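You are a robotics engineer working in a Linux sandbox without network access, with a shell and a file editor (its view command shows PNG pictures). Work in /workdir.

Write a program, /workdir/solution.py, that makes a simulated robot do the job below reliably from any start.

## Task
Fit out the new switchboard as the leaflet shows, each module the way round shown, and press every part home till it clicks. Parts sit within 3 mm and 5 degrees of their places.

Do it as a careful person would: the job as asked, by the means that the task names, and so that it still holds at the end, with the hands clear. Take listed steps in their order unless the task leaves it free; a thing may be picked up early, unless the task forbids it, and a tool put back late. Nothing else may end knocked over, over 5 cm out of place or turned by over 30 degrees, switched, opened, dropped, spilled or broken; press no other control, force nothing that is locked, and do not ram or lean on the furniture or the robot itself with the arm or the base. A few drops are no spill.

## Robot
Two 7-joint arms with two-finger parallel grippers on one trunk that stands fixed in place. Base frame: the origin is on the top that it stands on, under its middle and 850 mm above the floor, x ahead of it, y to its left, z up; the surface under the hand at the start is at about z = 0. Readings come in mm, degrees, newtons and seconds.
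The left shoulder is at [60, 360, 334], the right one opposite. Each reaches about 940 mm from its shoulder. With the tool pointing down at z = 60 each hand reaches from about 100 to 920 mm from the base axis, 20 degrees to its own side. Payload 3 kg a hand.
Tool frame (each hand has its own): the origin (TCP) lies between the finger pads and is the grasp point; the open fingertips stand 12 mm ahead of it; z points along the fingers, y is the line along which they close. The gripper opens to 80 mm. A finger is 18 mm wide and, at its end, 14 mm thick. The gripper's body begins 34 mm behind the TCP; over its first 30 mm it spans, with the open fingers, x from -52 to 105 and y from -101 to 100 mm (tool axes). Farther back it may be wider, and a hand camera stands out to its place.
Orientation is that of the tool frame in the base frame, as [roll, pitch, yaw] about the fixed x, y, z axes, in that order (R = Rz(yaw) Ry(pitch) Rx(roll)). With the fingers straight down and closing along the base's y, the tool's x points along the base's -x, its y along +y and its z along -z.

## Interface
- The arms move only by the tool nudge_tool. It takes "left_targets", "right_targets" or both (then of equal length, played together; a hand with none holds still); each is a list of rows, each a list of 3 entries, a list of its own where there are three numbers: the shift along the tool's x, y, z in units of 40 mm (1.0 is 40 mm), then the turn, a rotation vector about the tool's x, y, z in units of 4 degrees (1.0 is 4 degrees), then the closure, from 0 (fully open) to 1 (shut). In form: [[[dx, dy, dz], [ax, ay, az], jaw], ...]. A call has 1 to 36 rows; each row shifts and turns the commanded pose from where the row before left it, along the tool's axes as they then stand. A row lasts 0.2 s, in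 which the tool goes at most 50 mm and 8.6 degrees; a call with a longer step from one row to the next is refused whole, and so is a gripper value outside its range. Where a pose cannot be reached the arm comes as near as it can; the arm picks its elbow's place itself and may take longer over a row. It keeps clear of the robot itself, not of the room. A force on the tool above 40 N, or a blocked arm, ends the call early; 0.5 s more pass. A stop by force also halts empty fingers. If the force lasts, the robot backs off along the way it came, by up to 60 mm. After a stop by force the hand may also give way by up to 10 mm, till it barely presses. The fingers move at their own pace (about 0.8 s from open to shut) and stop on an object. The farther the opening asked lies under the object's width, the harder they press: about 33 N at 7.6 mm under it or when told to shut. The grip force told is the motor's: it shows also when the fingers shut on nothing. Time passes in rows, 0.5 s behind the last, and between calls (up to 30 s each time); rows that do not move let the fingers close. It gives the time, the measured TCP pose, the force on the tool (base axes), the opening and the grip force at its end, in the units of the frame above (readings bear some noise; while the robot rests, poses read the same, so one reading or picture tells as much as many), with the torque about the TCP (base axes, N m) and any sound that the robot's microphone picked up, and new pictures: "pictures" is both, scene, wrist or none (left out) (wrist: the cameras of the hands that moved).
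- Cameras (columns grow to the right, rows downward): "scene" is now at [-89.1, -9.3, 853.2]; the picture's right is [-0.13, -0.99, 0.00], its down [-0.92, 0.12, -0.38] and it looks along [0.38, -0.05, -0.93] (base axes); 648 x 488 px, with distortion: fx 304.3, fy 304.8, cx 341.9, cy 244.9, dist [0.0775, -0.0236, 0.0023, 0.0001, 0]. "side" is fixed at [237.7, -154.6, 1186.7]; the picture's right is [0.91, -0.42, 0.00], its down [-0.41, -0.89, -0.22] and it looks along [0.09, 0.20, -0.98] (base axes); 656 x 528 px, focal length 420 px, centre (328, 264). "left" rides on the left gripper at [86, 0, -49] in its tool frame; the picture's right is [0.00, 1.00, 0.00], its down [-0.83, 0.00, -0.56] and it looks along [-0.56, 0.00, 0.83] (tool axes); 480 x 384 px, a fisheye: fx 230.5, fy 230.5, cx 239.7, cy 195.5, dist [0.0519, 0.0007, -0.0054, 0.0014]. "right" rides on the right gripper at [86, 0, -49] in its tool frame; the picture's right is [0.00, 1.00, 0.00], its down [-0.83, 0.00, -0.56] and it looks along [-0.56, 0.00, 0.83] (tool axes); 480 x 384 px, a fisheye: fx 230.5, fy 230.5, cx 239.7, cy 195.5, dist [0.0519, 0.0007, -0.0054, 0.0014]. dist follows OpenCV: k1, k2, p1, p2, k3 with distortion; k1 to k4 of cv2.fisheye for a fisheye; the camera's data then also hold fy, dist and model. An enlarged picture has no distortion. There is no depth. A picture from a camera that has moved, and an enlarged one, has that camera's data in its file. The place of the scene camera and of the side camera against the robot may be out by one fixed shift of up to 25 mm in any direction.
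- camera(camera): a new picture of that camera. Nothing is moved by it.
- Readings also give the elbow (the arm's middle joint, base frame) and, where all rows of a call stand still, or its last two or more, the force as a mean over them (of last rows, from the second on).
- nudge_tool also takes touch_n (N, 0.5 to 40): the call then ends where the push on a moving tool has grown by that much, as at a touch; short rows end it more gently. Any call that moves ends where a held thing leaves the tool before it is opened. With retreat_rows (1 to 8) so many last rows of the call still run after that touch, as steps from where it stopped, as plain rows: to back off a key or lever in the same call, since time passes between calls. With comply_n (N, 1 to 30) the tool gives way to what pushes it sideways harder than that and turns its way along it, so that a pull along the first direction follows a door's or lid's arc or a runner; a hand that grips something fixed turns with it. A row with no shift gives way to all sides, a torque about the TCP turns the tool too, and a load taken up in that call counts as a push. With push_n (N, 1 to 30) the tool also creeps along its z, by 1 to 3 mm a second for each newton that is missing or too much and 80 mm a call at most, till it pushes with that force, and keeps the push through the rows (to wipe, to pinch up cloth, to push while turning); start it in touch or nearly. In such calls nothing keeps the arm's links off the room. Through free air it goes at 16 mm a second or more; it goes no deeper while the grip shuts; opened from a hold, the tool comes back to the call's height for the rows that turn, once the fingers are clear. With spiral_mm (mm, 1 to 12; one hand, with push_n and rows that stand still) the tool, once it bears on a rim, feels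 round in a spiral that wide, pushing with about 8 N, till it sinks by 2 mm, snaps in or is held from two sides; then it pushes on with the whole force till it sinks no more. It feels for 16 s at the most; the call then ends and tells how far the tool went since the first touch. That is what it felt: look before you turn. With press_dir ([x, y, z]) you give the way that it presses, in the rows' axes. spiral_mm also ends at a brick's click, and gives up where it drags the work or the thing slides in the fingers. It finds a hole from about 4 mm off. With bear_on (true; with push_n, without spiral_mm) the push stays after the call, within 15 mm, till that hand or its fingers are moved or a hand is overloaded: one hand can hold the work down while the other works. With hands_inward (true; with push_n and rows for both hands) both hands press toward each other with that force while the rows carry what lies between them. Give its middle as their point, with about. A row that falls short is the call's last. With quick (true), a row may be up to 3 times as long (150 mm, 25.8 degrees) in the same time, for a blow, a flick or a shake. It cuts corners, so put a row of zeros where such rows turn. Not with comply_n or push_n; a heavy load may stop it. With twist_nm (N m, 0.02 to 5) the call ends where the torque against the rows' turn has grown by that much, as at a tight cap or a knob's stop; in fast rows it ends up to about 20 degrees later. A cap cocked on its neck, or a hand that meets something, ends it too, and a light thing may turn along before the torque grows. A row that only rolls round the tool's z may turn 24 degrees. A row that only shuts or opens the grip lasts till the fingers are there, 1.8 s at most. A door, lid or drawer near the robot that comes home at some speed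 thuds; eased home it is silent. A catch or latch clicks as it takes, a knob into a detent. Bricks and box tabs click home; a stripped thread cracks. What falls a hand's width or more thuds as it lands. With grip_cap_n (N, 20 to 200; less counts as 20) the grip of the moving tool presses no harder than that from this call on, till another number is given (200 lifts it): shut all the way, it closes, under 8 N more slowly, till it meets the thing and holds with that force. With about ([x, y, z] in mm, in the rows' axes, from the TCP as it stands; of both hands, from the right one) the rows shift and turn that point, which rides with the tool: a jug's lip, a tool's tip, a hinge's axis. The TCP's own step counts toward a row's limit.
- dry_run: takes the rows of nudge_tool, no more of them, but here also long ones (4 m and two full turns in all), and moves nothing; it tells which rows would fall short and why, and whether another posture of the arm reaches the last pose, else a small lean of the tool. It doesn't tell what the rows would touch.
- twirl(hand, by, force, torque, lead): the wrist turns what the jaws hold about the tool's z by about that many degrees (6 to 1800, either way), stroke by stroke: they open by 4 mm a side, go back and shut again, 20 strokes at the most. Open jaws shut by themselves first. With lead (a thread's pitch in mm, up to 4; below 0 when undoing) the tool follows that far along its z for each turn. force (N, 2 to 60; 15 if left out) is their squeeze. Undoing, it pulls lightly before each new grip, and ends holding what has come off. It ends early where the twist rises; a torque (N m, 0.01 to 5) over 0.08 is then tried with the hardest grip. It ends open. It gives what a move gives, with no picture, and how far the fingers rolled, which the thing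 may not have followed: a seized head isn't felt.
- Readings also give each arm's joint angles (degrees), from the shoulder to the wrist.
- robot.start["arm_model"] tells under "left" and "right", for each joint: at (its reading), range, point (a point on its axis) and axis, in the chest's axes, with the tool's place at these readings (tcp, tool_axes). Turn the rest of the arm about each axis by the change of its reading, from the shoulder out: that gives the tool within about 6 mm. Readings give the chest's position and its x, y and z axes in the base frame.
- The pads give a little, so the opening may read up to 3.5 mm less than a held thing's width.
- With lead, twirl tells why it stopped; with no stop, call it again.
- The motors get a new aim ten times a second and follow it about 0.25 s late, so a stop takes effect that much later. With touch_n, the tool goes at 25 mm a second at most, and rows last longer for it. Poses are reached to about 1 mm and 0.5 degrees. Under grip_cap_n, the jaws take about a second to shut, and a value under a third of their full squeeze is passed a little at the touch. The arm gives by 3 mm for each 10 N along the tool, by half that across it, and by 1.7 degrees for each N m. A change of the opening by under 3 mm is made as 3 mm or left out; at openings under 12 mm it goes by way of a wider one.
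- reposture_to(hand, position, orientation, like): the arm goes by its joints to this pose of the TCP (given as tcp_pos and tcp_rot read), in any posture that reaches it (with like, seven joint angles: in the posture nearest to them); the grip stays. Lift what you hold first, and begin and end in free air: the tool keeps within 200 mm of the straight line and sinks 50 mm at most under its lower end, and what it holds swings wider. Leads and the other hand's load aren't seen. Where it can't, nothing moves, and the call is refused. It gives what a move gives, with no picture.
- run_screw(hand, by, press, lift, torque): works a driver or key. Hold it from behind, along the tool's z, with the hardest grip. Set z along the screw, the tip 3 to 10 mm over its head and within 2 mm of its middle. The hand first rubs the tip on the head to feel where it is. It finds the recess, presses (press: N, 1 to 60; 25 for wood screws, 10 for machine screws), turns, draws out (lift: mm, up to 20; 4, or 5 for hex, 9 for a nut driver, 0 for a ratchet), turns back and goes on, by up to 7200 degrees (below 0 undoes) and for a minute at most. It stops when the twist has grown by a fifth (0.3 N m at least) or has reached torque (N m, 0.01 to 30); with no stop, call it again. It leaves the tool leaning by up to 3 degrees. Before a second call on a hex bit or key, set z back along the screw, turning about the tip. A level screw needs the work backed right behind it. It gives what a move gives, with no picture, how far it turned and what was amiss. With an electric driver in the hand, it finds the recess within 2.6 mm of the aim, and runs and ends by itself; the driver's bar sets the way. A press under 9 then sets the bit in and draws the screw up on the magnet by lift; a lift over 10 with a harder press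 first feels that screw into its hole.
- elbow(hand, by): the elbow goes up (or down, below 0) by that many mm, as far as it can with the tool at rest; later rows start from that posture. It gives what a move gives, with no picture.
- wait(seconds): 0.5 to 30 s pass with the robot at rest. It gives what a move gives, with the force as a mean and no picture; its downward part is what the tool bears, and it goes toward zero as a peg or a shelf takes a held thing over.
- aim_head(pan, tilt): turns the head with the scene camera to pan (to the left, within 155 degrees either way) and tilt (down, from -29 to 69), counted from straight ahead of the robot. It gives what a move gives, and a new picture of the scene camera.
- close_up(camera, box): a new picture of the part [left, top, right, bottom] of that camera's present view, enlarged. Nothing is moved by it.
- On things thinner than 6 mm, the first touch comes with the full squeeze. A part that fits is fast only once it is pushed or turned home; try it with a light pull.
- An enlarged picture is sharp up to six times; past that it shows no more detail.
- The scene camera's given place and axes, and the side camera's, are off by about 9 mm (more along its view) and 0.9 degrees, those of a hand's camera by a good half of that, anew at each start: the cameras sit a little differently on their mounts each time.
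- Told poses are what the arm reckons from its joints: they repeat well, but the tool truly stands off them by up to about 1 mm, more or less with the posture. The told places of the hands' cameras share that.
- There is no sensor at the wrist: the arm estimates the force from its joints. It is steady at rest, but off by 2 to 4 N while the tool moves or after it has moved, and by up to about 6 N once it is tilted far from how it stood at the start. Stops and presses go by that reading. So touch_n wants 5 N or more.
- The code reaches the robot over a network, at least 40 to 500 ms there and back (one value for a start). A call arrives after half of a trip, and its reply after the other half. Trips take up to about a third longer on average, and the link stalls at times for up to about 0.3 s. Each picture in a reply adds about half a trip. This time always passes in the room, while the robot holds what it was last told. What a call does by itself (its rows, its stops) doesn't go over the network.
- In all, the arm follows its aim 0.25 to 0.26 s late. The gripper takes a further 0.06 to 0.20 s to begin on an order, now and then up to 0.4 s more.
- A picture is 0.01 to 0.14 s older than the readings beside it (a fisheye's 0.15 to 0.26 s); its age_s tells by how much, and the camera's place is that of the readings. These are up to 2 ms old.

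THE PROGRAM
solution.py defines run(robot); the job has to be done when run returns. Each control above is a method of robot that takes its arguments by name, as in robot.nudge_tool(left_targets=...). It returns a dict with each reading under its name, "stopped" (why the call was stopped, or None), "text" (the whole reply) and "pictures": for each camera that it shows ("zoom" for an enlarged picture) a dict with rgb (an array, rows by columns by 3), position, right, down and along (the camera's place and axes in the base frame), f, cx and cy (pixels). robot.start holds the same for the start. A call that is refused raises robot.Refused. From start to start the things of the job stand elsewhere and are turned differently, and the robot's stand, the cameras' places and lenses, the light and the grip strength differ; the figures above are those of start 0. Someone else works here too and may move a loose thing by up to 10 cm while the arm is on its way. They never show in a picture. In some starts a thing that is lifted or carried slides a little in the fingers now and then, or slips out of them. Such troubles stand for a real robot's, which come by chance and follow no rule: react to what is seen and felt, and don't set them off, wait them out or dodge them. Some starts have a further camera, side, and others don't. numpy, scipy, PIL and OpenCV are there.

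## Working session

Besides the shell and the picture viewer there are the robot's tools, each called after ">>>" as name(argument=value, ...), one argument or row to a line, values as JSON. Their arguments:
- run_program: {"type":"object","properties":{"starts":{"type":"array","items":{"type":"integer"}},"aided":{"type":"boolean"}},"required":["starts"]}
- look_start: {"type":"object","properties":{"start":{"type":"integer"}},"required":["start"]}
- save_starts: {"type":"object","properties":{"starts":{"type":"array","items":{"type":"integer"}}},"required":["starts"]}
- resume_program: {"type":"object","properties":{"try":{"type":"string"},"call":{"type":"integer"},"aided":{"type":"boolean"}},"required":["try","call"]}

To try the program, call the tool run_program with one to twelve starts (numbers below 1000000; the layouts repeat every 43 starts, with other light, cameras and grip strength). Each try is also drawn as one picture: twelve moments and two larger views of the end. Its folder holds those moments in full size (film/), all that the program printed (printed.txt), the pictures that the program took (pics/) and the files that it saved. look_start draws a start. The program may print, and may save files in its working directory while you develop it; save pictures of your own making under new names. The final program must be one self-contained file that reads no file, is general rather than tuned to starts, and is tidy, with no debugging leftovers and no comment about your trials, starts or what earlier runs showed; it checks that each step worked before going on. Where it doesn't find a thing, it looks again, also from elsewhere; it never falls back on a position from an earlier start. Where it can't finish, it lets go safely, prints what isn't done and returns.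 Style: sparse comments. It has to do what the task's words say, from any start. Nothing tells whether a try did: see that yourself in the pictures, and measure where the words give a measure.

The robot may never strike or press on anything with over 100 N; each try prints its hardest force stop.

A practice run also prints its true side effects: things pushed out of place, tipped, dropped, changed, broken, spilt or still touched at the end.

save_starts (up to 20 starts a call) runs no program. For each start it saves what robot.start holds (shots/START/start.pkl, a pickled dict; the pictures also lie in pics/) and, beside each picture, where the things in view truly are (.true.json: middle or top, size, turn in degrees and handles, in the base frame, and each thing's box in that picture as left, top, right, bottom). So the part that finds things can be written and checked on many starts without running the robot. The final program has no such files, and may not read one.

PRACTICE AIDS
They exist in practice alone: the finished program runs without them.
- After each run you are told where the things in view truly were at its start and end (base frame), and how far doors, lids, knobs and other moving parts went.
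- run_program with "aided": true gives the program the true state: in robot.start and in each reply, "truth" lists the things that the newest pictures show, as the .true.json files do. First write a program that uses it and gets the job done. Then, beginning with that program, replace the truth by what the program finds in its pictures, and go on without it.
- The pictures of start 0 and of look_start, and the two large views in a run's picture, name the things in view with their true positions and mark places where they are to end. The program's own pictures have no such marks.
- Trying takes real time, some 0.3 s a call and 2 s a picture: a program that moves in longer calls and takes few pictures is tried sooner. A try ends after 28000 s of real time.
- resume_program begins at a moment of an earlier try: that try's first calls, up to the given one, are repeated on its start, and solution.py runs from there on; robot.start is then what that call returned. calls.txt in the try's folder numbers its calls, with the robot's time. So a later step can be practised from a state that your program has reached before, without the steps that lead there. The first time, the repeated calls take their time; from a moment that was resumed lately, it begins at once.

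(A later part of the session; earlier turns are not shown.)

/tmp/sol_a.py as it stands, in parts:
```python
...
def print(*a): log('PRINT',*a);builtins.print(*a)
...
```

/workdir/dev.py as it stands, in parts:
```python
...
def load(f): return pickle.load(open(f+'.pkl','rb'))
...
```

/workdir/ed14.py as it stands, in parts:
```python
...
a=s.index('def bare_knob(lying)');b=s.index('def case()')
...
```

View /workdir/runs/044_start106/film.png

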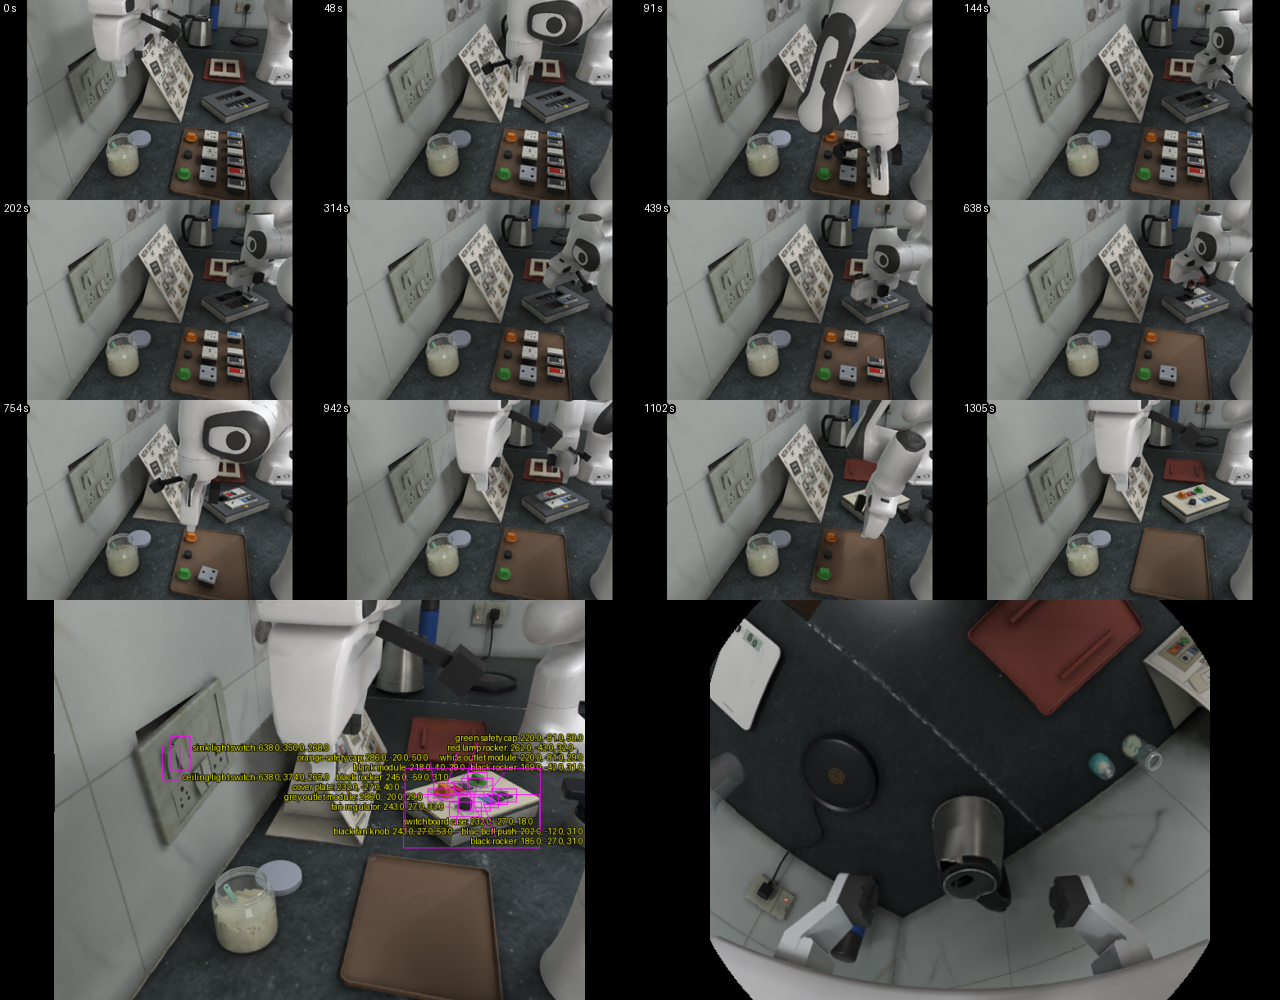

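```bash
cd /workdir && ls runs/044_start106 runs/044_start106/pics | head -40; ls runs/044_start106/pics | wc -l; cat m2.py; cat runs/044_start106/printed.txt
```

```text
runs/044_start106:
calls.txt
film
film.png
pics
printed.txt
solution.py

runs/044_start106/pics:
000_left.json
000_left.png
000_right.json
000_right.png
000_scene.json
000_scene.png
000_side.json
000_side.png
013_zoom.json
013_zoom.png
018_zoom.json
018_zoom.png
022_zoom.json
022_zoom.png
026_zoom.json
026_zoom.png
030_zoom.json
030_zoom.png
034_zoom.json
034_zoom.png
038_zoom.json
038_zoom.png
054_zoom.json
054_zoom.png
076_zoom.json
076_zoom.png
083_zoom.json
083_zoom.png
112_zoom.json
112_zoom.png
130_zoom.json
130
import sys,pickle,cv2,numpy as np
# m2.py cols size raw|ann run:n run:n ...
cols,size,mode=int(sys.argv[1]),int(sys.argv[2]),sys.argv[3];ims=[]
for a in sys.argv[4:]:
    r,ns=a.split(':')
    for n in ns.split(','):
        f='/workdir/runs/%s/v%03d'%(r,int(n))
        im=cv2.imread(f+'.jpg') if mode=='ann' else np.asarray(pickle.load(open(f+'.pkl','rb'))['rgb'])[:,:,::-1]
        im=cv2.resize(im,(size,size),interpolation=cv2.INTER_AREA if size<im.shape[0] else cv2.INTER_CUBIC);cv2.putText(im,r[4:]+':'+n,(3,14),0,.45,(0,255,255),1);ims.append(im)
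while len(ims)%cols: ims.append(ims[0]*0)
cv2.imwrite('/workdir/v/a.png',np.vstack([np.hstack(ims[i:i+cols]) for i in range(0,len(ims),cols)]))
install: the part slipped out of the fingers
Every part has clicked home.
```

```bash
cd /workdir && python3 - <<'EOF'
import glob,cv2,numpy as np
fs=sorted(glob.glob('runs/044_start106/pics/*_zoom.png'))[-16:]
ims=[]
for f in fs:
    im=cv2.resize(cv2.imread(f),(320,320),interpolation=cv2.INTER_AREA);cv2.putText(im,f[-12:-9],(3,14),0,.5,(0,255,255),1);ims.append(im)
cv2.imwrite('v/a.png',np.vstack([np.hstack(ims[i:i+4]) for i in range(0,16,4)]))
EOF
```

```text
(no output)
```

View /workdir/v/a.png

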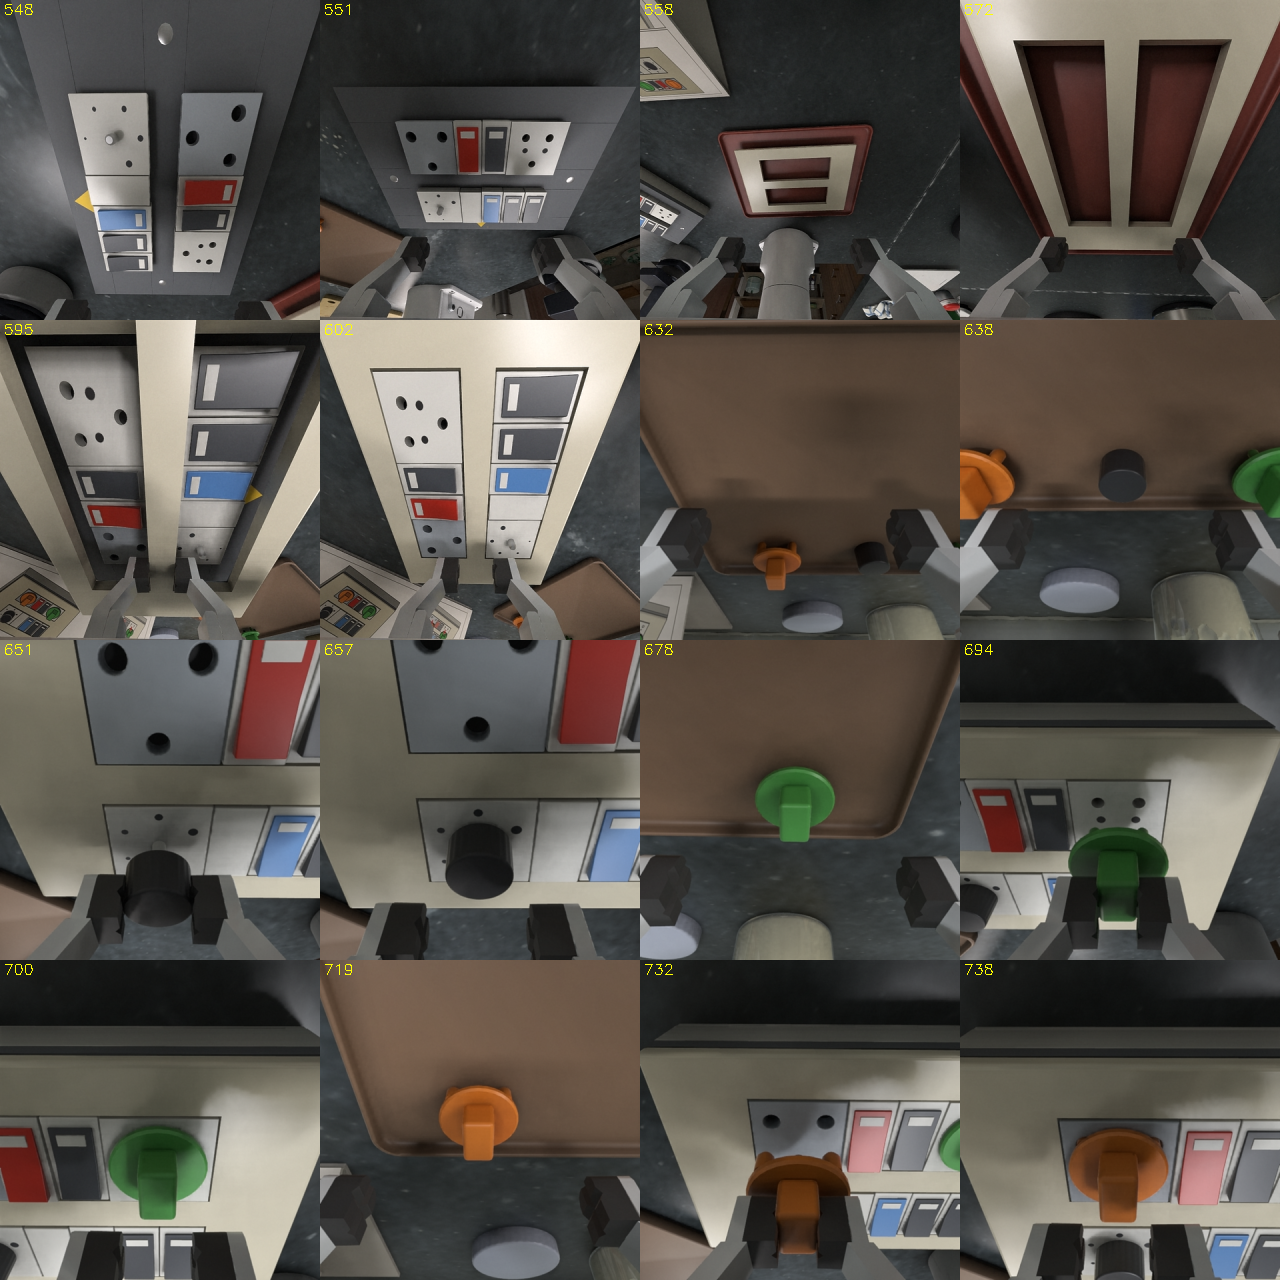

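```bash
cd /workdir && python3 - <<'EOF'
import glob,cv2,numpy as np
def crop(run,n,c,h):
    im=cv2.imread(f'runs/{run}/pics/{n}_zoom.png');s=im.shape[0]/320
    x,y=int(c[0]*s),int(c[1]*s);h=int(h*s)
    im=cv2.resize(im[max(0,y-h):y+h,x-h:x+h],(420,420),interpolation=cv2.INTER_CUBIC)
    return np.clip((im/255.)**0.7*600-40,0,255).astype(np.uint8)
r='044_start106'
cv2.imwrite('v/a.png',np.hstack([crop(r,638,(162,155),40),crop(r,651,(158,248),50),crop(r,657,(160,220),50)]))
print(cv2.imread(f'runs/{r}/pics/638_zoom.png').shape)
EOF
ls runs/044_start106/pics/*zoom.png | sed 's/.*\///;s/_zoom.png//' | tr '\n' ' '; grep -rn -i "knob" shots/0/*.true.json start0/pics/*.json 2>/dev/null | head -5; python3 - <<'EOF'
import json,glob
f=sorted(glob.glob('/workdir/shots/*/pics/*.true.json')+glob.glob('/workdir/shots/*/*.true.json'))
print(len(f),f[:3])
for g in f:
    d=json.load(open(g));d=d if isinstance(d,list) else d.get('things',d)
    k=[t for t in d if 'knob' in json.dumps(t)]
    if k: print(g,k);break
EOF
```

```text
(480, 480, 3)
013 018 022 026 030 034 038 054 076 083 112 130 136 172 187 194 220 236 242 265 281 287 306 320 327 350 365 371 400 415 422 447 470 471 472 473 475 476 477 478 480 494 508 515 541 548 551 558 572 595 602 632 638 651 657 678 694 700 719 732 738 120 ['/workdir/shots/0/pics/000_left.true.json', '/workdir/shots/0/pics/000_right.true.json', '/workdir/shots/0/pics/000_scene.true.json']
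/workdir/shots/0/pics/000_left.true.json [{'name': 'black fan knob', 'centre': [379.0, 265.0, 12.0], 'size': [26.0, 26.0, 16.0], 'yaw': -90.0, 'tilt': 0, 'foot_top_z': [4.0, 20.0], 'box': [287, 11, 312, 34]}]
```

View /workdir/v/a.png

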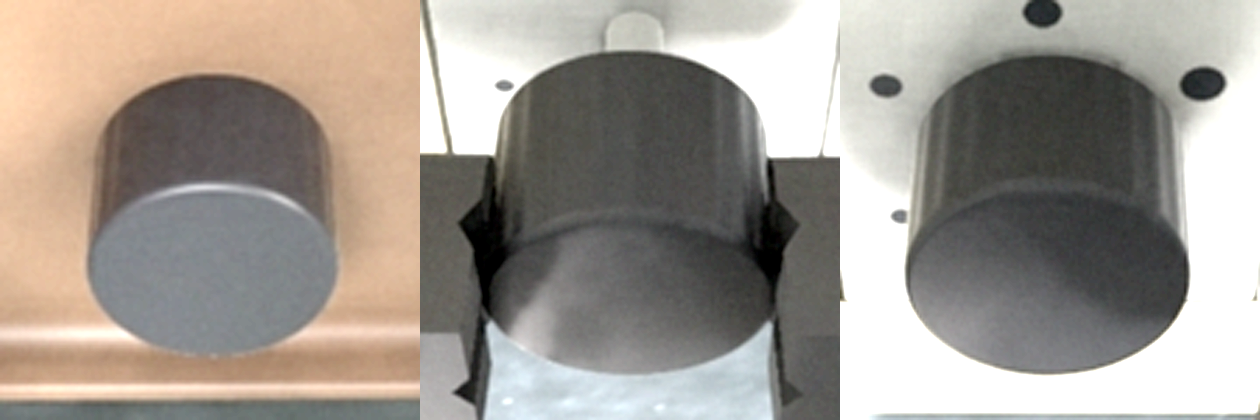

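>>> run_program(
  starts=[30,31,32,33,34,35,36,37,38,39],
  aided=false,
)

```text
start 30: the program ran to its end; ended at 2570 s after 955 calls; force stops 2, the hardest at 40 N; side effects: none; picture: runs/045_start30/film.png
truly, at the start (base frame, mm): switchboard case middle [220.0, -47.0, 18.0], turned -131.0 degrees; black rocker middle [229.0, 340.0, 23.0], turned -86.0 degrees; black rocker middle [224.0, 420.0, 23.0], turned -86.0 degrees; blue bell push middle [238.0, 220.0, 23.0], turned -86.0 degrees; blank module middle [232.0, 300.0, 21.0], turned -86.0 degrees; fan regulator middle [305.0, 325.0, 25.0], turned -86.0 degrees; white outlet module middle [310.0, 245.0, 21.0], turned -86.0 degrees; black rocker middle [235.0, 260.0, 23.0], turned -86.0 degrees; red lamp rocker middle [227.0, 380.0, 23.0], turned -86.0 degrees; grey outlet module middle [299.0, 405.0, 21.0], turned -86.0 degrees; black fan knob middle [371.0, 329.0, 12.0], turned -86.0 degrees; green safety cap middle [365.0, 409.0, 17.0], turned -86.0 degrees; cover plate middle [279.0, -381.0, 20.0], turned -105.0 degrees; orange safety cap middle [376.0, 250.0, 17.0], turned -86.0 degrees; ceiling light switch middle [638.0, 374.0, 265.0], turned to 7.0 degrees (shut -7.0, open 7.0); sink light switch middle [638.0, 350.0, 268.0], turned to -7.0 degrees (shut -7.0, open 7.0)
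truly, at the end (base frame, mm): switchboard case middle [221.0, -52.0, 18.0], turned -131.0 degrees; black rocker middle [205.0, -23.0, 31.0], turned -131.0 degrees; black rocker middle [283.0, -30.0, 31.0], turned -130.0 degrees; blue bell push middle [253.0, -65.0, 31.0], turned -131.0 degrees; blank module middle [238.0, -81.0, 29.0], turned -130.0 degrees; fan regulator middle [216.0, -107.0, 33.0], turned -131.0 degrees; white outlet module middle [226.0, 3.0, 29.0], turned -130.0 degrees; black rocker middle [268.0, -47.0, 31.0], turned -130.0 degrees; red lamp rocker middle [190.0, -40.0, 31.0], turned -130.0 degrees; grey outlet module middle [168.0, -65.0, 29.0], turned -131.0 degrees; black fan knob middle [216.0, -107.0, 53.0], turned -130.0 degrees; green safety cap middle [226.0, 3.0, 50.0], turned -130.0 degrees; cover plate middle [221.0, -52.0, 40.0], turned -130.0 degrees; orange safety cap middle [167.0, -65.0, 51.0], turned -130.0 degrees; ceiling light switch middle [638.0, 374.0, 265.0], turned to 7.0 degrees (shut -7.0, open 7.0); kettle lid middle [458.0, -771.0, 185.0], turned to -0.0 degrees (shut 0.0, open 80.0)
truly, parts that move: ceiling light switch turns from -7 (shut) to 7 (open) degrees: 7 at the start, 7 to 7 on the way, 7 at the end; sink light switch turns from -7 (shut) to 7 (open) degrees: -7 at the start, -7 to -7 on the way, -7 at the end; right socket switch turns from -7 (shut) to 7 (open) degrees: -7 at the start, -7 to -7 on the way, -7 at the end; left socket switch turns from -7 (shut) to 7 (open) degrees: -7 at the start, -7 to -7 on the way, -7 at the end; kettle lid turns from 0 (shut) to 80 (open) degrees: -0 at the start, -0 to -0 on the way, -0 at the end
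install: the part slipped out of the fingers
install: the case is not where it was
install: the case is nowhere to be seen
install: the case is nowhere to be seen
install: the case is nowhere to be seen
install: the case is nowhere to be seen
install: the case is nowhere to be seen
install: the case is nowhere to be seen
Not fitted: orange cap

start 31: the program ran to its end; ended at 1240 s after 656 calls; force stops 0; side effects: none; picture: runs/045_start31/film.png
truly, at the start (base frame, mm): switchboard case middle [274.0, 32.0, 18.0], turned 83.0 degrees; black rocker middle [236.0, 383.0, 23.0], turned -88.0 degrees; black rocker middle [233.0, 462.0, 23.0], turned -88.0 degrees; blue bell push middle [239.0, 263.0, 23.0], turned -88.0 degrees; blank module middle [237.0, 343.0, 21.0], turned -88.0 degrees; fan regulator middle [310.0, 365.0, 25.0], turned -88.0 degrees; white outlet module middle [306.0, 298.0, 21.0], turned -135.0 degrees; black rocker middle [238.0, 303.0, 23.0], turned -88.0 degrees; red lamp rocker middle [235.0, 422.0, 23.0], turned -88.0 degrees; grey outlet module middle [308.0, 445.0, 21.0], turned -88.0 degrees; black fan knob middle [376.0, 367.0, 12.0], turned -88.0 degrees; green safety cap middle [374.0, 446.0, 17.0], turned -88.0 degrees; cover plate middle [263.0, -265.0, 20.0], turned -94.0 degrees; orange safety cap middle [379.0, 287.0, 17.0], turned -88.0 degrees; ceiling light switch middle [638.0, 424.0, 265.0], turned to 7.0 degrees (shut -7.0, open 7.0); sink light switch middle [638.0, 400.0, 268.0], turned to -7.0 degrees (shut -7.0, open 7.0)
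truly, at the end (base frame, mm): switchboard case middle [274.0, 32.0, 18.0], turned 83.0 degrees; black rocker middle [304.0, 17.0, 31.0], turned 83.0 degrees; black rocker middle [235.0, -20.0, 31.0], turned 83.0 degrees; blue bell push middle [240.0, 25.0, 31.0], turned 83.0 degrees; blank module middle [243.0, 47.0, 29.0], turned 83.0 degrees; fan regulator middle [248.0, 80.0, 33.0], turned 83.0 degrees; white outlet module middle [300.0, -17.0, 29.0], turned 83.0 degrees; black rocker middle [238.0, 2.0, 31.0], turned 83.0 degrees; red lamp rocker middle [307.0, 39.0, 31.0], turned 83.0 degrees; grey outlet module middle [311.0, 72.0, 29.0], turned 83.0 degrees; black fan knob middle [248.0, 80.0, 53.0], turned 83.0 degrees; green safety cap middle [300.0, -17.0, 50.0], turned 83.0 degrees; cover plate middle [274.0, 32.0, 40.0], turned 83.0 degrees; orange safety cap middle [311.0, 72.0, 50.0], turned 83.0 degrees; kettle lid middle [423.0, -653.0, 185.0], turned to -0.0 degrees (shut 0.0, open 80.0); ceiling light switch middle [638.0, 424.0, 265.0], turned to 7.0 degrees (shut -7.0, open 7.0)
truly, parts that move: ceiling light switch turns from -7 (shut) to 7 (open) degrees: 7 at the start, 7 to 7 on the way, 7 at the end; sink light switch turns from -7 (shut) to 7 (open) degrees: -7 at the start, -7 to -7 on the way, -7 at the end; right socket switch turns from -7 (shut) to 7 (open) degrees: -7 at the start, -7 to -7 on the way, -7 at the end; kettle lid turns from 0 (shut) to 80 (open) degrees: -0 at the start, -0 to -0 on the way, -0 at the end
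Every part has clicked home.

start 32: the program ran to its end; ended at 1501 s after 818 calls; force stops 0; side effects: none; picture: runs/045_start32/film.png
truly, at the start (base frame, mm): switchboard case middle [270.0, -56.0, 18.0], turned -99.0 degrees; black rocker middle [240.0, 344.0, 23.0], turned -89.0 degrees; black rocker middle [239.0, 424.0, 23.0], turned -89.0 degrees; blue bell push middle [242.0, 224.0, 23.0], turned -89.0 degrees; blank module middle [241.0, 304.0, 21.0], turned -89.0 degrees; fan regulator middle [315.0, 325.0, 25.0], turned -89.0 degrees; white outlet module middle [312.0, 255.0, 21.0], turned -145.0 degrees; black rocker middle [242.0, 264.0, 23.0], turned -89.0 degrees; red lamp rocker middle [239.0, 384.0, 23.0], turned -89.0 degrees; grey outlet module middle [313.0, 405.0, 21.0], turned -89.0 degrees; black fan knob middle [381.0, 326.0, 12.0], turned -89.0 degrees; green safety cap middle [379.0, 406.0, 17.0], turned -89.0 degrees; cover plate middle [310.0, -401.0, 20.0], turned -77.0 degrees; orange safety cap middle [382.0, 246.0, 17.0], turned -89.0 degrees; sink light switch middle [638.0, 350.0, 268.0], turned to -7.0 degrees (shut -7.0, open 7.0); ceiling light switch middle [638.0, 374.0, 265.0], turned to 7.0 degrees (shut -7.0, open 7.0)
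truly, at the end (base frame, mm): switchboard case middle [272.0, -57.0, 18.0], turned -99.0 degrees; black rocker middle [242.0, -41.0, 31.0], turned -99.0 degrees; black rocker middle [309.0, -29.0, 31.0], turned -99.0 degrees; blue bell push middle [305.0, -51.0, 31.0], turned -99.0 degrees; blank module middle [301.0, -73.0, 29.0], turned -99.0 degrees; fan regulator middle [296.0, -106.0, 33.0], turned -99.0 degrees; white outlet module middle [247.0, -7.0, 29.0], turned -99.0 degrees; black rocker middle [313.0, -6.0, 31.0], turned -99.0 degrees; red lamp rocker middle [239.0, -63.0, 31.0], turned -99.0 degrees; grey outlet module middle [233.0, -96.0, 29.0], turned -99.0 degrees; black fan knob middle [296.0, -106.0, 53.0], turned -99.0 degrees; green safety cap middle [247.0, -7.0, 50.0], turned -99.0 degrees; cover plate middle [272.0, -57.0, 40.0], turned -99.0 degrees; orange safety cap middle [233.0, -96.0, 50.0], turned -99.0 degrees; kettle lid middle [440.0, -759.0, 185.0], turned to -0.0 degrees (shut 0.0, open 80.0); ceiling light switch middle [638.0, 374.0, 265.0], turned to 7.0 degrees (shut -7.0, open 7.0)
truly, parts that move: sink light switch turns from -7 (shut) to 7 (open) degrees: -7 at the start, -7 to -7 on the way, -7 at the end; ceiling light switch turns from -7 (shut) to 7 (open) degrees: 7 at the start, 7 to 7 on the way, 7 at the end; right socket switch turns from -7 (shut) to 7 (open) degrees: -7 at the start, -7 to -7 on the way, -7 at the end; left socket switch turns from -7 (shut) to 7 (open) degrees: -7 at the start, -7 to -7 on the way, -7 at the end; kettle lid turns from 0 (shut) to 80 (open) degrees: -0 at the start, -0 to -0 on the way, -0 at the end
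install: the part slipped out of the fingers
install: the part slipped out of the fingers
install: the case is not where it was
Every part has clicked home.

start 33: the program ran to its end; ended at 1871 s after 824 calls; force stops 0; side effects: none; picture: runs/045_start33/film.png
truly, at the start (base frame, mm): switchboard case middle [240.0, -50.0, 18.0], turned 85.0 degrees; black rocker middle [241.0, 337.0, 23.0], turned -93.0 degrees; black rocker middle [245.0, 417.0, 23.0], turned -93.0 degrees; blue bell push middle [235.0, 217.0, 23.0], turned -93.0 degrees; blank module middle [239.0, 297.0, 21.0], turned -93.0 degrees; fan regulator middle [314.0, 313.0, 25.0], turned -93.0 degrees; white outlet module middle [316.0, 220.0, 21.0], turned 73.0 degrees; black rocker middle [237.0, 257.0, 23.0], turned -93.0 degrees; red lamp rocker middle [243.0, 377.0, 23.0], turned -93.0 degrees; grey outlet module middle [318.0, 393.0, 21.0], turned -93.0 degrees; black fan knob middle [380.0, 310.0, 12.0], turned -93.0 degrees; green safety cap middle [383.0, 390.0, 17.0], turned -93.0 degrees; cover plate middle [315.0, -380.0, 20.0], turned -92.0 degrees; orange safety cap middle [376.0, 230.0, 17.0], turned -93.0 degrees; sink light switch middle [638.0, 350.0, 268.0], turned to -7.0 degrees (shut -7.0, open 7.0); ceiling light switch middle [638.0, 374.0, 265.0], turned to 7.0 degrees (shut -7.0, open 7.0)
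truly, at the end (base frame, mm): switchboard case middle [239.0, -51.0, 18.0], turned 85.0 degrees; black rocker middle [270.0, -66.0, 31.0], turned 85.0 degrees; black rocker middle [203.0, -105.0, 31.0], turned 85.0 degrees; blue bell push middle [206.0, -60.0, 31.0], turned 85.0 degrees; blank module middle [209.0, -37.0, 29.0], turned 85.0 degrees; fan regulator middle [212.0, -4.0, 33.0], turned 85.0 degrees; white outlet module middle [267.0, -99.0, 29.0], turned 85.0 degrees; black rocker middle [204.0, -82.0, 31.0], turned 85.0 degrees; red lamp rocker middle [272.0, -43.0, 31.0], turned 85.0 degrees; grey outlet module middle [275.0, -10.0, 29.0], turned 85.0 degrees; black fan knob middle [212.0, -4.0, 53.0], turned 86.0 degrees; green safety cap middle [267.0, -99.0, 50.0], turned 84.0 degrees; cover plate middle [239.0, -51.0, 40.0], turned 84.0 degrees; orange safety cap middle [275.0, -10.0, 50.0], turned 84.0 degrees; ceiling light switch middle [638.0, 374.0, 265.0], turned to 7.0 degrees (shut -7.0, open 7.0); sink light switch middle [638.0, 350.0, 268.0], turned to -7.0 degrees (shut -7.0, open 7.0)
truly, parts that move: sink light switch turns from -7 (shut) to 7 (open) degrees: -7 at the start, -7 to -7 on the way, -7 at the end; ceiling light switch turns from -7 (shut) to 7 (open) degrees: 7 at the start, 7 to 7 on the way, 7 at the end; right socket switch turns from -7 (shut) to 7 (open) degrees: -7 at the start, -7 to -7 on the way, -7 at the end; left socket switch turns from -7 (shut) to 7 (open) degrees: -7 at the start, -7 to -7 on the way, -7 at the end; kettle lid turns from 0 (shut) to 80 (open) degrees: -0 at the start, -0 to -0 on the way, -0 at the end
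install: no white outlet is to be seen within reach
Every part has clicked home.

start 34: the program ran to its end; ended at 1679 s after 846 calls; force stops 0; side effects: none; picture: runs/045_start34/film.png
truly, at the start (base frame, mm): switchboard case middle [247.0, -75.0, 18.0], turned -152.0 degrees; black rocker middle [233.0, 339.0, 23.0], turned -88.0 degrees; black rocker middle [230.0, 419.0, 23.0], turned -88.0 degrees; blue bell push middle [238.0, 219.0, 23.0], turned -88.0 degrees; blank module middle [235.0, 299.0, 21.0], turned -88.0 degrees; fan regulator middle [293.0, 312.0, 25.0], turned 7.0 degrees; white outlet module middle [311.0, 242.0, 21.0], turned -88.0 degrees; black rocker middle [236.0, 259.0, 23.0], turned -88.0 degrees; red lamp rocker middle [232.0, 379.0, 23.0], turned -88.0 degrees; grey outlet module middle [302.0, 383.0, 21.0], turned 140.0 degrees; black fan knob middle [374.0, 324.0, 12.0], turned -88.0 degrees; green safety cap middle [371.0, 404.0, 17.0], turned -88.0 degrees; cover plate middle [306.0, -361.0, 20.0], turned -97.0 degrees; orange safety cap middle [377.0, 244.0, 17.0], turned -88.0 degrees; sink light switch middle [638.0, 350.0, 268.0], turned to -7.0 degrees (shut -7.0, open 7.0); left socket switch middle [638.0, 318.0, 209.0], turned to -7.0 degrees (shut -7.0, open 7.0)
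truly, at the end (base frame, mm): switchboard case middle [249.0, -79.0, 18.0], turned -153.0 degrees; black rocker middle [245.0, -46.0, 31.0], turned -153.0 degrees; black rocker middle [314.0, -83.0, 31.0], turned -153.0 degrees; blue bell push middle [274.0, -103.0, 31.0], turned -153.0 degrees; blank module middle [254.0, -113.0, 29.0], turned -153.0 degrees; fan regulator middle [224.0, -128.0, 33.0], turned -153.0 degrees; white outlet module middle [275.0, -30.0, 29.0], turned -153.0 degrees; black rocker middle [294.0, -93.0, 31.0], turned -153.0 degrees; red lamp rocker middle [225.0, -56.0, 31.0], turned -153.0 degrees; grey outlet module middle [195.0, -71.0, 29.0], turned -153.0 degrees; black fan knob middle [224.0, -128.0, 53.0], turned -152.0 degrees; green safety cap middle [275.0, -30.0, 50.0], turned -152.0 degrees; cover plate middle [249.0, -79.0, 40.0], turned -153.0 degrees; orange safety cap middle [195.0, -71.0, 50.0], turned -153.0 degrees; ceiling light switch middle [638.0, 374.0, 265.0], turned to 7.0 degrees (shut -7.0, open 7.0); kettle lid middle [409.0, -801.0, 185.0], turned to -0.0 degrees (shut 0.0, open 80.0)
truly, parts that move: sink light switch turns from -7 (shut) to 7 (open) degrees: -7 at the start, -7 to -7 on the way, -7 at the end; left socket switch turns from -7 (shut) to 7 (open) degrees: -7 at the start, -7 to -7 on the way, -7 at the end; right socket switch turns from -7 (shut) to 7 (open) degrees: -7 at the start, -7 to -7 on the way, -7 at the end; kettle lid turns from 0 (shut) to 80 (open) degrees: -0 at the start, -0 to -0 on the way, -0 at the end; kettle switch turns from 0 (shut) to 12 (open) degrees: 0 at the start, 0 to 0 on the way, 0 at the end; ceiling light switch turns from -7 (shut) to 7 (open) degrees: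 7 at the start, 7 to 7 on the way, 7 at the end
Every part has clicked home.

start 35: the program ran to its end; ended at 1452 s after 736 calls; force stops 0; side effects: none; picture: runs/045_start35/film.png
truly, at the start (base frame, mm): switchboard case middle [232.0, -94.0, 18.0], turned 98.0 degrees; black rocker middle [239.0, 327.0, 23.0], turned -90.0 degrees; black rocker middle [238.0, 407.0, 23.0], turned -90.0 degrees; blue bell push middle [239.0, 207.0, 23.0], turned -90.0 degrees; blank module middle [239.0, 287.0, 21.0], turned -90.0 degrees; fan regulator middle [320.0, 320.0, 25.0], turned 163.0 degrees; white outlet module middle [313.0, 227.0, 21.0], turned -90.0 degrees; black rocker middle [239.0, 247.0, 23.0], turned -90.0 degrees; red lamp rocker middle [238.0, 367.0, 23.0], turned -90.0 degrees; grey outlet module middle [312.0, 387.0, 21.0], turned -90.0 degrees; black fan knob middle [379.0, 308.0, 12.0], turned -90.0 degrees; green safety cap middle [378.0, 388.0, 17.0], turned -90.0 degrees; cover plate middle [283.0, -402.0, 20.0], turned -90.0 degrees; orange safety cap middle [379.0, 228.0, 17.0], turned -90.0 degrees; sink light switch middle [638.0, 350.0, 268.0], turned to -7.0 degrees (shut -7.0, open 7.0); right socket switch middle [638.0, 294.0, 211.0], turned to -7.0 degrees (shut -7.0, open 7.0)
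truly, at the end (base frame, mm): switchboard case middle [231.0, -95.0, 18.0], turned 98.0 degrees; black rocker middle [265.0, -102.0, 31.0], turned 98.0 degrees; black rocker middle [204.0, -134.0, 31.0], turned 98.0 degrees; blue bell push middle [201.0, -111.0, 31.0], turned 98.0 degrees; blank module middle [199.0, -89.0, 29.0], turned 98.0 degrees; fan regulator middle [193.0, -56.0, 33.0], turned 99.0 degrees; white outlet module middle [270.0, -135.0, 29.0], turned 98.0 degrees; black rocker middle [208.0, -156.0, 31.0], turned 97.0 degrees; red lamp rocker middle [262.0, -80.0, 31.0], turned 98.0 degrees; grey outlet module middle [257.0, -46.0, 29.0], turned 98.0 degrees; black fan knob middle [379.0, 308.0, 12.0], turned -90.0 degrees; green safety cap middle [378.0, 388.0, 17.0], turned -90.0 degrees; cover plate middle [230.0, -81.0, 48.0], turned 98.0 degrees; orange safety cap middle [379.0, 228.0, 17.0], turned -90.0 degrees; kettle lid middle [440.0, -734.0, 185.0], turned to -0.0 degrees (shut 0.0, open 80.0); ceiling light switch middle [638.0, 374.0, 265.0], turned to 7.0 degrees (shut -7.0, open 7.0)
truly, parts that move: sink light switch turns from -7 (shut) to 7 (open) degrees: -7 at the start, -7 to -7 on the way, -7 at the end; right socket switch turns from -7 (shut) to 7 (open) degrees: -7 at the start, -7 to -7 on the way, -7 at the end; left socket switch turns from -7 (shut) to 7 (open) degrees: -7 at the start, -7 to -7 on the way, -7 at the end; ceiling light switch turns from -7 (shut) to 7 (open) degrees: 7 at the start, 7 to 7 on the way, 7 at the end; kettle lid turns from 0 (shut) to 80 (open) degrees: -0 at the start, -0 to -0 on the way, -0 at the end
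install: the cover plate has not clicked home
install: the cover plate has shifted in the fingers
install: the cover plate has not clicked home
install: the cover plate has shifted in the fingers
install: the cover plate has not clicked home
install: the cover plate has not clicked home
install: the cover plate has not clicked home
Not fitted: cover plate, knob, green cap, orange cap

start 36: the program ran to its end; ended at 1115 s after 723 calls; force stops 0; side effects: none; picture: runs/045_start36/film.png
truly, at the start (base frame, mm): switchboard case middle [248.0, -120.0, 18.0], turned -172.0 degrees; black rocker middle [239.0, 235.0, 23.0], turned -90.0 degrees; black rocker middle [239.0, 315.0, 23.0], turned -90.0 degrees; blue bell push middle [239.0, 115.0, 23.0], turned -90.0 degrees; blank module middle [239.0, 195.0, 21.0], turned -90.0 degrees; fan regulator middle [313.0, 215.0, 25.0], turned -90.0 degrees; white outlet module middle [313.0, 135.0, 21.0], turned -90.0 degrees; black rocker middle [239.0, 155.0, 23.0], turned -90.0 degrees; red lamp rocker middle [239.0, 275.0, 23.0], turned -90.0 degrees; grey outlet module middle [313.0, 295.0, 21.0], turned -90.0 degrees; black fan knob middle [379.0, 215.0, 12.0], turned -90.0 degrees; green safety cap middle [379.0, 295.0, 17.0], turned -90.0 degrees; cover plate middle [300.0, -435.0, 20.0], turned -99.0 degrees; orange safety cap middle [379.0, 135.0, 17.0], turned -90.0 degrees; sink light switch middle [638.0, 250.0, 268.0], turned to -7.0 degrees (shut -7.0, open 7.0); right socket switch middle [638.0, 194.0, 211.0], turned to -7.0 degrees (shut -7.0, open 7.0)
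truly, at the end (base frame, mm): switchboard case middle [251.0, -137.0, 18.0], turned -173.0 degrees; black rocker middle [289.0, -164.0, 31.0], turned -174.0 degrees; black rocker middle [259.0, -104.0, 31.0], turned -173.0 degrees; blue bell push middle [267.0, -168.0, 31.0], turned -173.0 degrees; blank module middle [244.0, -170.0, 29.0], turned -173.0 degrees; fan regulator middle [211.0, -174.0, 33.0], turned -173.0 degrees; white outlet module middle [292.0, -99.0, 29.0], turned -173.0 degrees; black rocker middle [311.0, -162.0, 31.0], turned -173.0 degrees; red lamp rocker middle [236.0, -107.0, 31.0], turned -173.0 degrees; grey outlet module middle [203.0, -111.0, 29.0], turned -173.0 degrees; black fan knob middle [211.0, -174.0, 53.0], turned 170.0 degrees; green safety cap middle [292.0, -99.0, 50.0], turned -173.0 degrees; cover plate middle [251.0, -137.0, 40.0], turned -173.0 degrees; orange safety cap middle [203.0, -111.0, 50.0], turned -173.0 degrees; ceiling light switch middle [638.0, 274.0, 265.0], turned to 7.0 degrees (shut -7.0, open 7.0); sink light switch middle [638.0, 250.0, 268.0], turned to -7.0 degrees (shut -7.0, open 7.0)
truly, parts that move: sink light switch turns from -7 (shut) to 7 (open) degrees: -7 at the start, -7 to -7 on the way, -7 at the end; right socket switch turns from -7 (shut) to 7 (open) degrees: -7 at the start, -7 to -7 on the way, -7 at the end; left socket switch turns from -7 (shut) to 7 (open) degrees: -7 at the start, -7 to -7 on the way, -7 at the end; ceiling light switch turns from -7 (shut) to 7 (open) degrees: 7 at the start, 7 to 7 on the way, 7 at the end
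install: the case is not where it was
install: the case is not where it was
Every part has clicked home.

start 37: the program ran to its end; ended at 1210 s after 684 calls; force stops 0; side effects: none; picture: runs/045_start37/film.png
truly, at the start (base frame, mm): switchboard case middle [265.0, -22.0, 18.0], turned -130.0 degrees; black rocker middle [232.0, 326.0, 23.0], turned -87.0 degrees; black rocker middle [228.0, 405.0, 23.0], turned -87.0 degrees; blue bell push middle [237.0, 206.0, 23.0], turned -87.0 degrees; blank module middle [234.0, 286.0, 21.0], turned -87.0 degrees; fan regulator middle [307.0, 309.0, 25.0], turned -87.0 degrees; white outlet module middle [310.0, 229.0, 21.0], turned -87.0 degrees; black rocker middle [236.0, 246.0, 23.0], turned -87.0 degrees; red lamp rocker middle [230.0, 365.0, 23.0], turned -87.0 degrees; grey outlet module middle [303.0, 389.0, 21.0], turned -87.0 degrees; black fan knob middle [373.0, 312.0, 12.0], turned -87.0 degrees; green safety cap middle [369.0, 392.0, 17.0], turned -87.0 degrees; cover plate middle [269.0, -379.0, 20.0], turned -111.0 degrees; orange safety cap middle [376.0, 232.0, 17.0], turned -87.0 degrees; ceiling light switch middle [638.0, 374.0, 265.0], turned to 7.0 degrees (shut -7.0, open 7.0); sink light switch middle [638.0, 350.0, 268.0], turned to -7.0 degrees (shut -7.0, open 7.0)
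truly, at the end (base frame, mm): switchboard case middle [269.0, -25.0, 18.0], turned -131.0 degrees; black rocker middle [252.0, 4.0, 31.0], turned -131.0 degrees; black rocker middle [315.0, -21.0, 31.0], turned -131.0 degrees; blue bell push middle [301.0, -38.0, 31.0], turned -131.0 degrees; blank module middle [286.0, -55.0, 29.0], turned -131.0 degrees; fan regulator middle [263.0, -80.0, 33.0], turned -131.0 degrees; white outlet module middle [274.0, 30.0, 29.0], turned -131.0 degrees; black rocker middle [330.0, -4.0, 31.0], turned -131.0 degrees; red lamp rocker middle [237.0, -13.0, 31.0], turned -131.0 degrees; grey outlet module middle [215.0, -39.0, 29.0], turned -131.0 degrees; black fan knob middle [263.0, -80.0, 53.0], turned -130.0 degrees; green safety cap middle [274.0, 30.0, 50.0], turned -132.0 degrees; cover plate middle [269.0, -25.0, 40.0], turned -131.0 degrees; orange safety cap middle [215.0, -39.0, 50.0], turned -131.0 degrees; kettle lid middle [434.0, -753.0, 185.0], turned to -0.0 degrees (shut 0.0, open 80.0); ceiling light switch middle [638.0, 374.0, 265.0], turned to 7.0 degrees (shut -7.0, open 7.0)
truly, parts that move: ceiling light switch turns from -7 (shut) to 7 (open) degrees: 7 at the start, 7 to 7 on the way, 7 at the end; sink light switch turns from -7 (shut) to 7 (open) degrees: -7 at the start, -7 to -7 on the way, -7 at the end; right socket switch turns from -7 (shut) to 7 (open) degrees: -7 at the start, -7 to -7 on the way, -7 at the end; kettle lid turns from 0 (shut) to 80 (open) degrees: -0 at the start, -0 to -0 on the way, -0 at the end
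Every part has clicked home.

start 38: the program ran to its end; ended at 1121 s after 664 calls; force stops 2, the hardest at 51 N; side effects: none; picture: runs/045_start38/film.png
truly, at the start (base frame, mm): switchboard case middle [216.0, 56.0, 18.0], turned 3.0 degrees; black rocker middle [242.0, 340.0, 23.0], turned -94.0 degrees; black rocker middle [247.0, 420.0, 23.0], turned -94.0 degrees; blue bell push middle [233.0, 220.0, 23.0], turned -94.0 degrees; blank module middle [239.0, 300.0, 21.0], turned -94.0 degrees; fan regulator middle [314.0, 315.0, 25.0], turned -94.0 degrees; white outlet module middle [308.0, 235.0, 21.0], turned -94.0 degrees; black rocker middle [236.0, 260.0, 23.0], turned -94.0 degrees; red lamp rocker middle [244.0, 380.0, 23.0], turned -94.0 degrees; grey outlet module middle [320.0, 394.0, 21.0], turned -94.0 degrees; black fan knob middle [380.0, 310.0, 12.0], turned -94.0 degrees; green safety cap middle [385.0, 390.0, 17.0], turned -94.0 degrees; cover plate middle [281.0, -338.0, 20.0], turned -109.0 degrees; orange safety cap middle [374.0, 230.0, 17.0], turned -94.0 degrees; ceiling light switch middle [638.0, 374.0, 265.0], turned to 7.0 degrees (shut -7.0, open 7.0); sink light switch middle [638.0, 350.0, 268.0], turned to -7.0 degrees (shut -7.0, open 7.0)
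truly, at the end (base frame, mm): switchboard case middle [217.0, 56.0, 18.0], turned 3.0 degrees; black rocker middle [207.0, 24.0, 31.0], turned 3.0 degrees; black rocker middle [159.0, 85.0, 31.0], turned 3.0 degrees; blue bell push middle [203.0, 87.0, 32.0], turned 3.0 degrees; blank module middle [226.0, 88.0, 29.0], turned 3.0 degrees; fan regulator middle [260.0, 90.0, 33.0], turned 3.0 degrees; white outlet module middle [173.0, 21.0, 29.0], turned 3.0 degrees; black rocker middle [181.0, 86.0, 31.0], turned 3.0 degrees; red lamp rocker middle [230.0, 25.0, 31.0], turned 3.0 degrees; grey outlet module middle [263.0, 26.0, 29.0], turned 3.0 degrees; black fan knob middle [260.0, 90.0, 53.0], turned 3.0 degrees; green safety cap middle [173.0, 21.0, 50.0], turned 3.0 degrees; cover plate middle [217.0, 56.0, 40.0], turned 3.0 degrees; orange safety cap middle [263.0, 26.0, 50.0], turned 3.0 degrees; ceiling light switch middle [638.0, 374.0, 265.0], turned to 7.0 degrees (shut -7.0, open 7.0); sink light switch middle [638.0, 350.0, 268.0], turned to -7.0 degrees (shut -7.0, open 7.0)
truly, parts that move: ceiling light switch turns from -7 (shut) to 7 (open) degrees: 7 at the start, 7 to 7 on the way, 7 at the end; sink light switch turns from -7 (shut) to 7 (open) degrees: -7 at the start, -7 to -7 on the way, -7 at the end; right socket switch turns from -7 (shut) to 7 (open) degrees: -7 at the start, -7 to -7 on the way, -7 at the end; left socket switch turns from -7 (shut) to 7 (open) degrees: -7 at the start, -7 to -7 on the way, -7 at the end; kettle lid turns from 0 (shut) to 80 (open) degrees: -0 at the start, -0 to -0 on the way, -0 at the end
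install: the case is not where it was
Every part has clicked home.

start 39: the program ran to its end; ended at 2479 s after 969 calls; force stops 0; side effects: none; picture: runs/045_start39/film.png
truly, at the start (base frame, mm): switchboard case middle [239.0, -73.0, 18.0], turned -148.0 degrees; black rocker middle [239.0, 335.0, 23.0], turned -90.0 degrees; black rocker middle [239.0, 415.0, 23.0], turned -90.0 degrees; blue bell push middle [239.0, 215.0, 23.0], turned -90.0 degrees; blank module middle [239.0, 295.0, 21.0], turned -90.0 degrees; fan regulator middle [313.0, 315.0, 25.0], turned -90.0 degrees; white outlet module middle [313.0, 235.0, 21.0], turned -90.0 degrees; black rocker middle [239.0, 255.0, 23.0], turned -90.0 degrees; red lamp rocker middle [239.0, 375.0, 23.0], turned -90.0 degrees; grey outlet module middle [313.0, 395.0, 21.0], turned -90.0 degrees; black fan knob middle [379.0, 315.0, 12.0], turned -90.0 degrees; green safety cap middle [379.0, 395.0, 17.0], turned -90.0 degrees; cover plate middle [350.0, -383.0, 20.0], turned -92.0 degrees; orange safety cap middle [379.0, 235.0, 17.0], turned -90.0 degrees; sink light switch middle [638.0, 350.0, 268.0], turned to -7.0 degrees (shut -7.0, open 7.0); right socket switch middle [638.0, 294.0, 211.0], turned to -7.0 degrees (shut -7.0, open 7.0)
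truly, at the end (base frame, mm): switchboard case middle [243.0, -80.0, 18.0], turned -148.0 degrees; black rocker middle [236.0, -48.0, 31.0], turned -148.0 degrees; black rocker middle [289.0, -90.0, 31.0], turned -148.0 degrees; blue bell push middle [270.0, -102.0, 32.0], turned -148.0 degrees; blank module middle [251.0, -114.0, 29.0], turned -148.0 degrees; fan regulator middle [222.0, -131.0, 33.0], turned -148.0 degrees; white outlet module middle [265.0, -29.0, 29.0], turned -148.0 degrees; black rocker middle [308.0, -78.0, 31.0], turned -148.0 degrees; red lamp rocker middle [217.0, -60.0, 31.0], turned -148.0 degrees; grey outlet module middle [188.0, -77.0, 29.0], turned -148.0 degrees; black fan knob middle [222.0, -131.0, 53.0], turned -147.0 degrees; green safety cap middle [265.0, -29.0, 50.0], turned -148.0 degrees; cover plate middle [243.0, -80.0, 40.0], turned -148.0 degrees; orange safety cap middle [188.0, -77.0, 50.0], turned -148.0 degrees; kettle lid middle [421.0, -779.0, 185.0], turned to -0.0 degrees (shut 0.0, open 80.0); ceiling light switch middle [638.0, 374.0, 265.0], turned to 7.0 degrees (shut -7.0, open 7.0)
truly, parts that move: sink light switch turns from -7 (shut) to 7 (open) degrees: -7 at the start, -7 to -7 on the way, -7 at the end; right socket switch turns from -7 (shut) to 7 (open) degrees: -7 at the start, -7 to -7 on the way, -7 at the end; left socket switch turns from -7 (shut) to 7 (open) degrees: -7 at the start, -7 to -7 on the way, -7 at the end; ceiling light switch turns from -7 (shut) to 7 (open) degrees: 7 at the start, 7 to 7 on the way, 7 at the end; kettle lid turns from 0 (shut) to 80 (open) degrees: -0 at the start, -0 to -0 on the way, -0 at the end
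install: the part slipped out of the fingers
install: no grey outlet is to be seen within reach
Every part has clicked home.
```

```bash
cd /workdir && cp solution.py final_045.py && cat > m3.py <<'EOF'
import sys,glob,cv2,numpy as np
# m3.py cols size run from to [step]
cols,size,run,a,b=int(sys.argv[1]),int(sys.argv[2]),sys.argv[3],int(sys.argv[4]),int(sys.argv[5]);step=int(sys.argv[6]) if len(sys.argv)>6 else 1
fs=sorted(glob.glob(f'/workdir/runs/{run}/pics/*_zoom.png'),key=lambda f:int(f.split('/')[-1].split('_')[0]))[a:b if b else None:step]
ims=[]
for f in fs:
    im=cv2.resize(cv2.imread(f),(size,size),interpolation=cv2.INTER_AREA);cv2.putText(im,f.split('/')[-1].split('_')[0],(3,14),0,.5,(0,255,255),1);ims.append(im)
while len(ims)%cols: ims.append(ims[0]*0)
cv2.imwrite(sys.argv[7] if len(sys.argv)>7 else '/workdir/v/a.png',np.vstack([np.hstack(ims[i:i+cols]) for i in range(0,len(ims),cols)]))
EOF
for s in 30 35 36; do ls runs/045_start$s/pics/*zoom.png | sed 's/.*\///;s/_zoom.png//' | sort -n | tr '\n' ' '; echo; echo; done; python3 m3.py 5 256 045_start35 -25 0 1 v/b.png
```

```text
011 015 024 028 033 037 041 056 079 086 118 136 142 170 186 193 223 242 248 278 299 305 327 336 337 338 340 341 342 344 345 346 357 376 382 407 424 430 458 476 478 484 516 534 540 570 573 577 585 598 622 637 652 658 687 701 708 731 745 752 764 776 784 791 793 796 801 804 806 809 814 817 819 822 826 832 834 837 841 845 847 850 854 858 860 863 867 871 874 877 881 884 886 890 894 897 899 902 906 911 913 916 920 923 925 929 933 936 938 941 945 950 952 955 959 962 964 968 972 975 977 980 984 988 991 994 998 1001 1003 1006 1010 1014 1016 1019 1023 

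010 017 021 025 030 034 038 051 072 079 112 133 140 168 184 191 219 237 243 273 288 295 315 330 336 361 378 384 412 425 426 427 428 430 431 432 433 435 446 461 468 494 510 516 544 547 554 567 581 603 609 650 659 685 694 720 722 728 753 759 

010 012 020 024 029 033 037 051 073 080 117 134 136 143 176 193 199 249 266 270 274 277 283 309 317 321 336 342 361 373 379 403 423 430 459 477 483 509 526 532 562 565 573 584 597 611 618 658 671 674 680 699 712 720 726 729 748 759 765 
```

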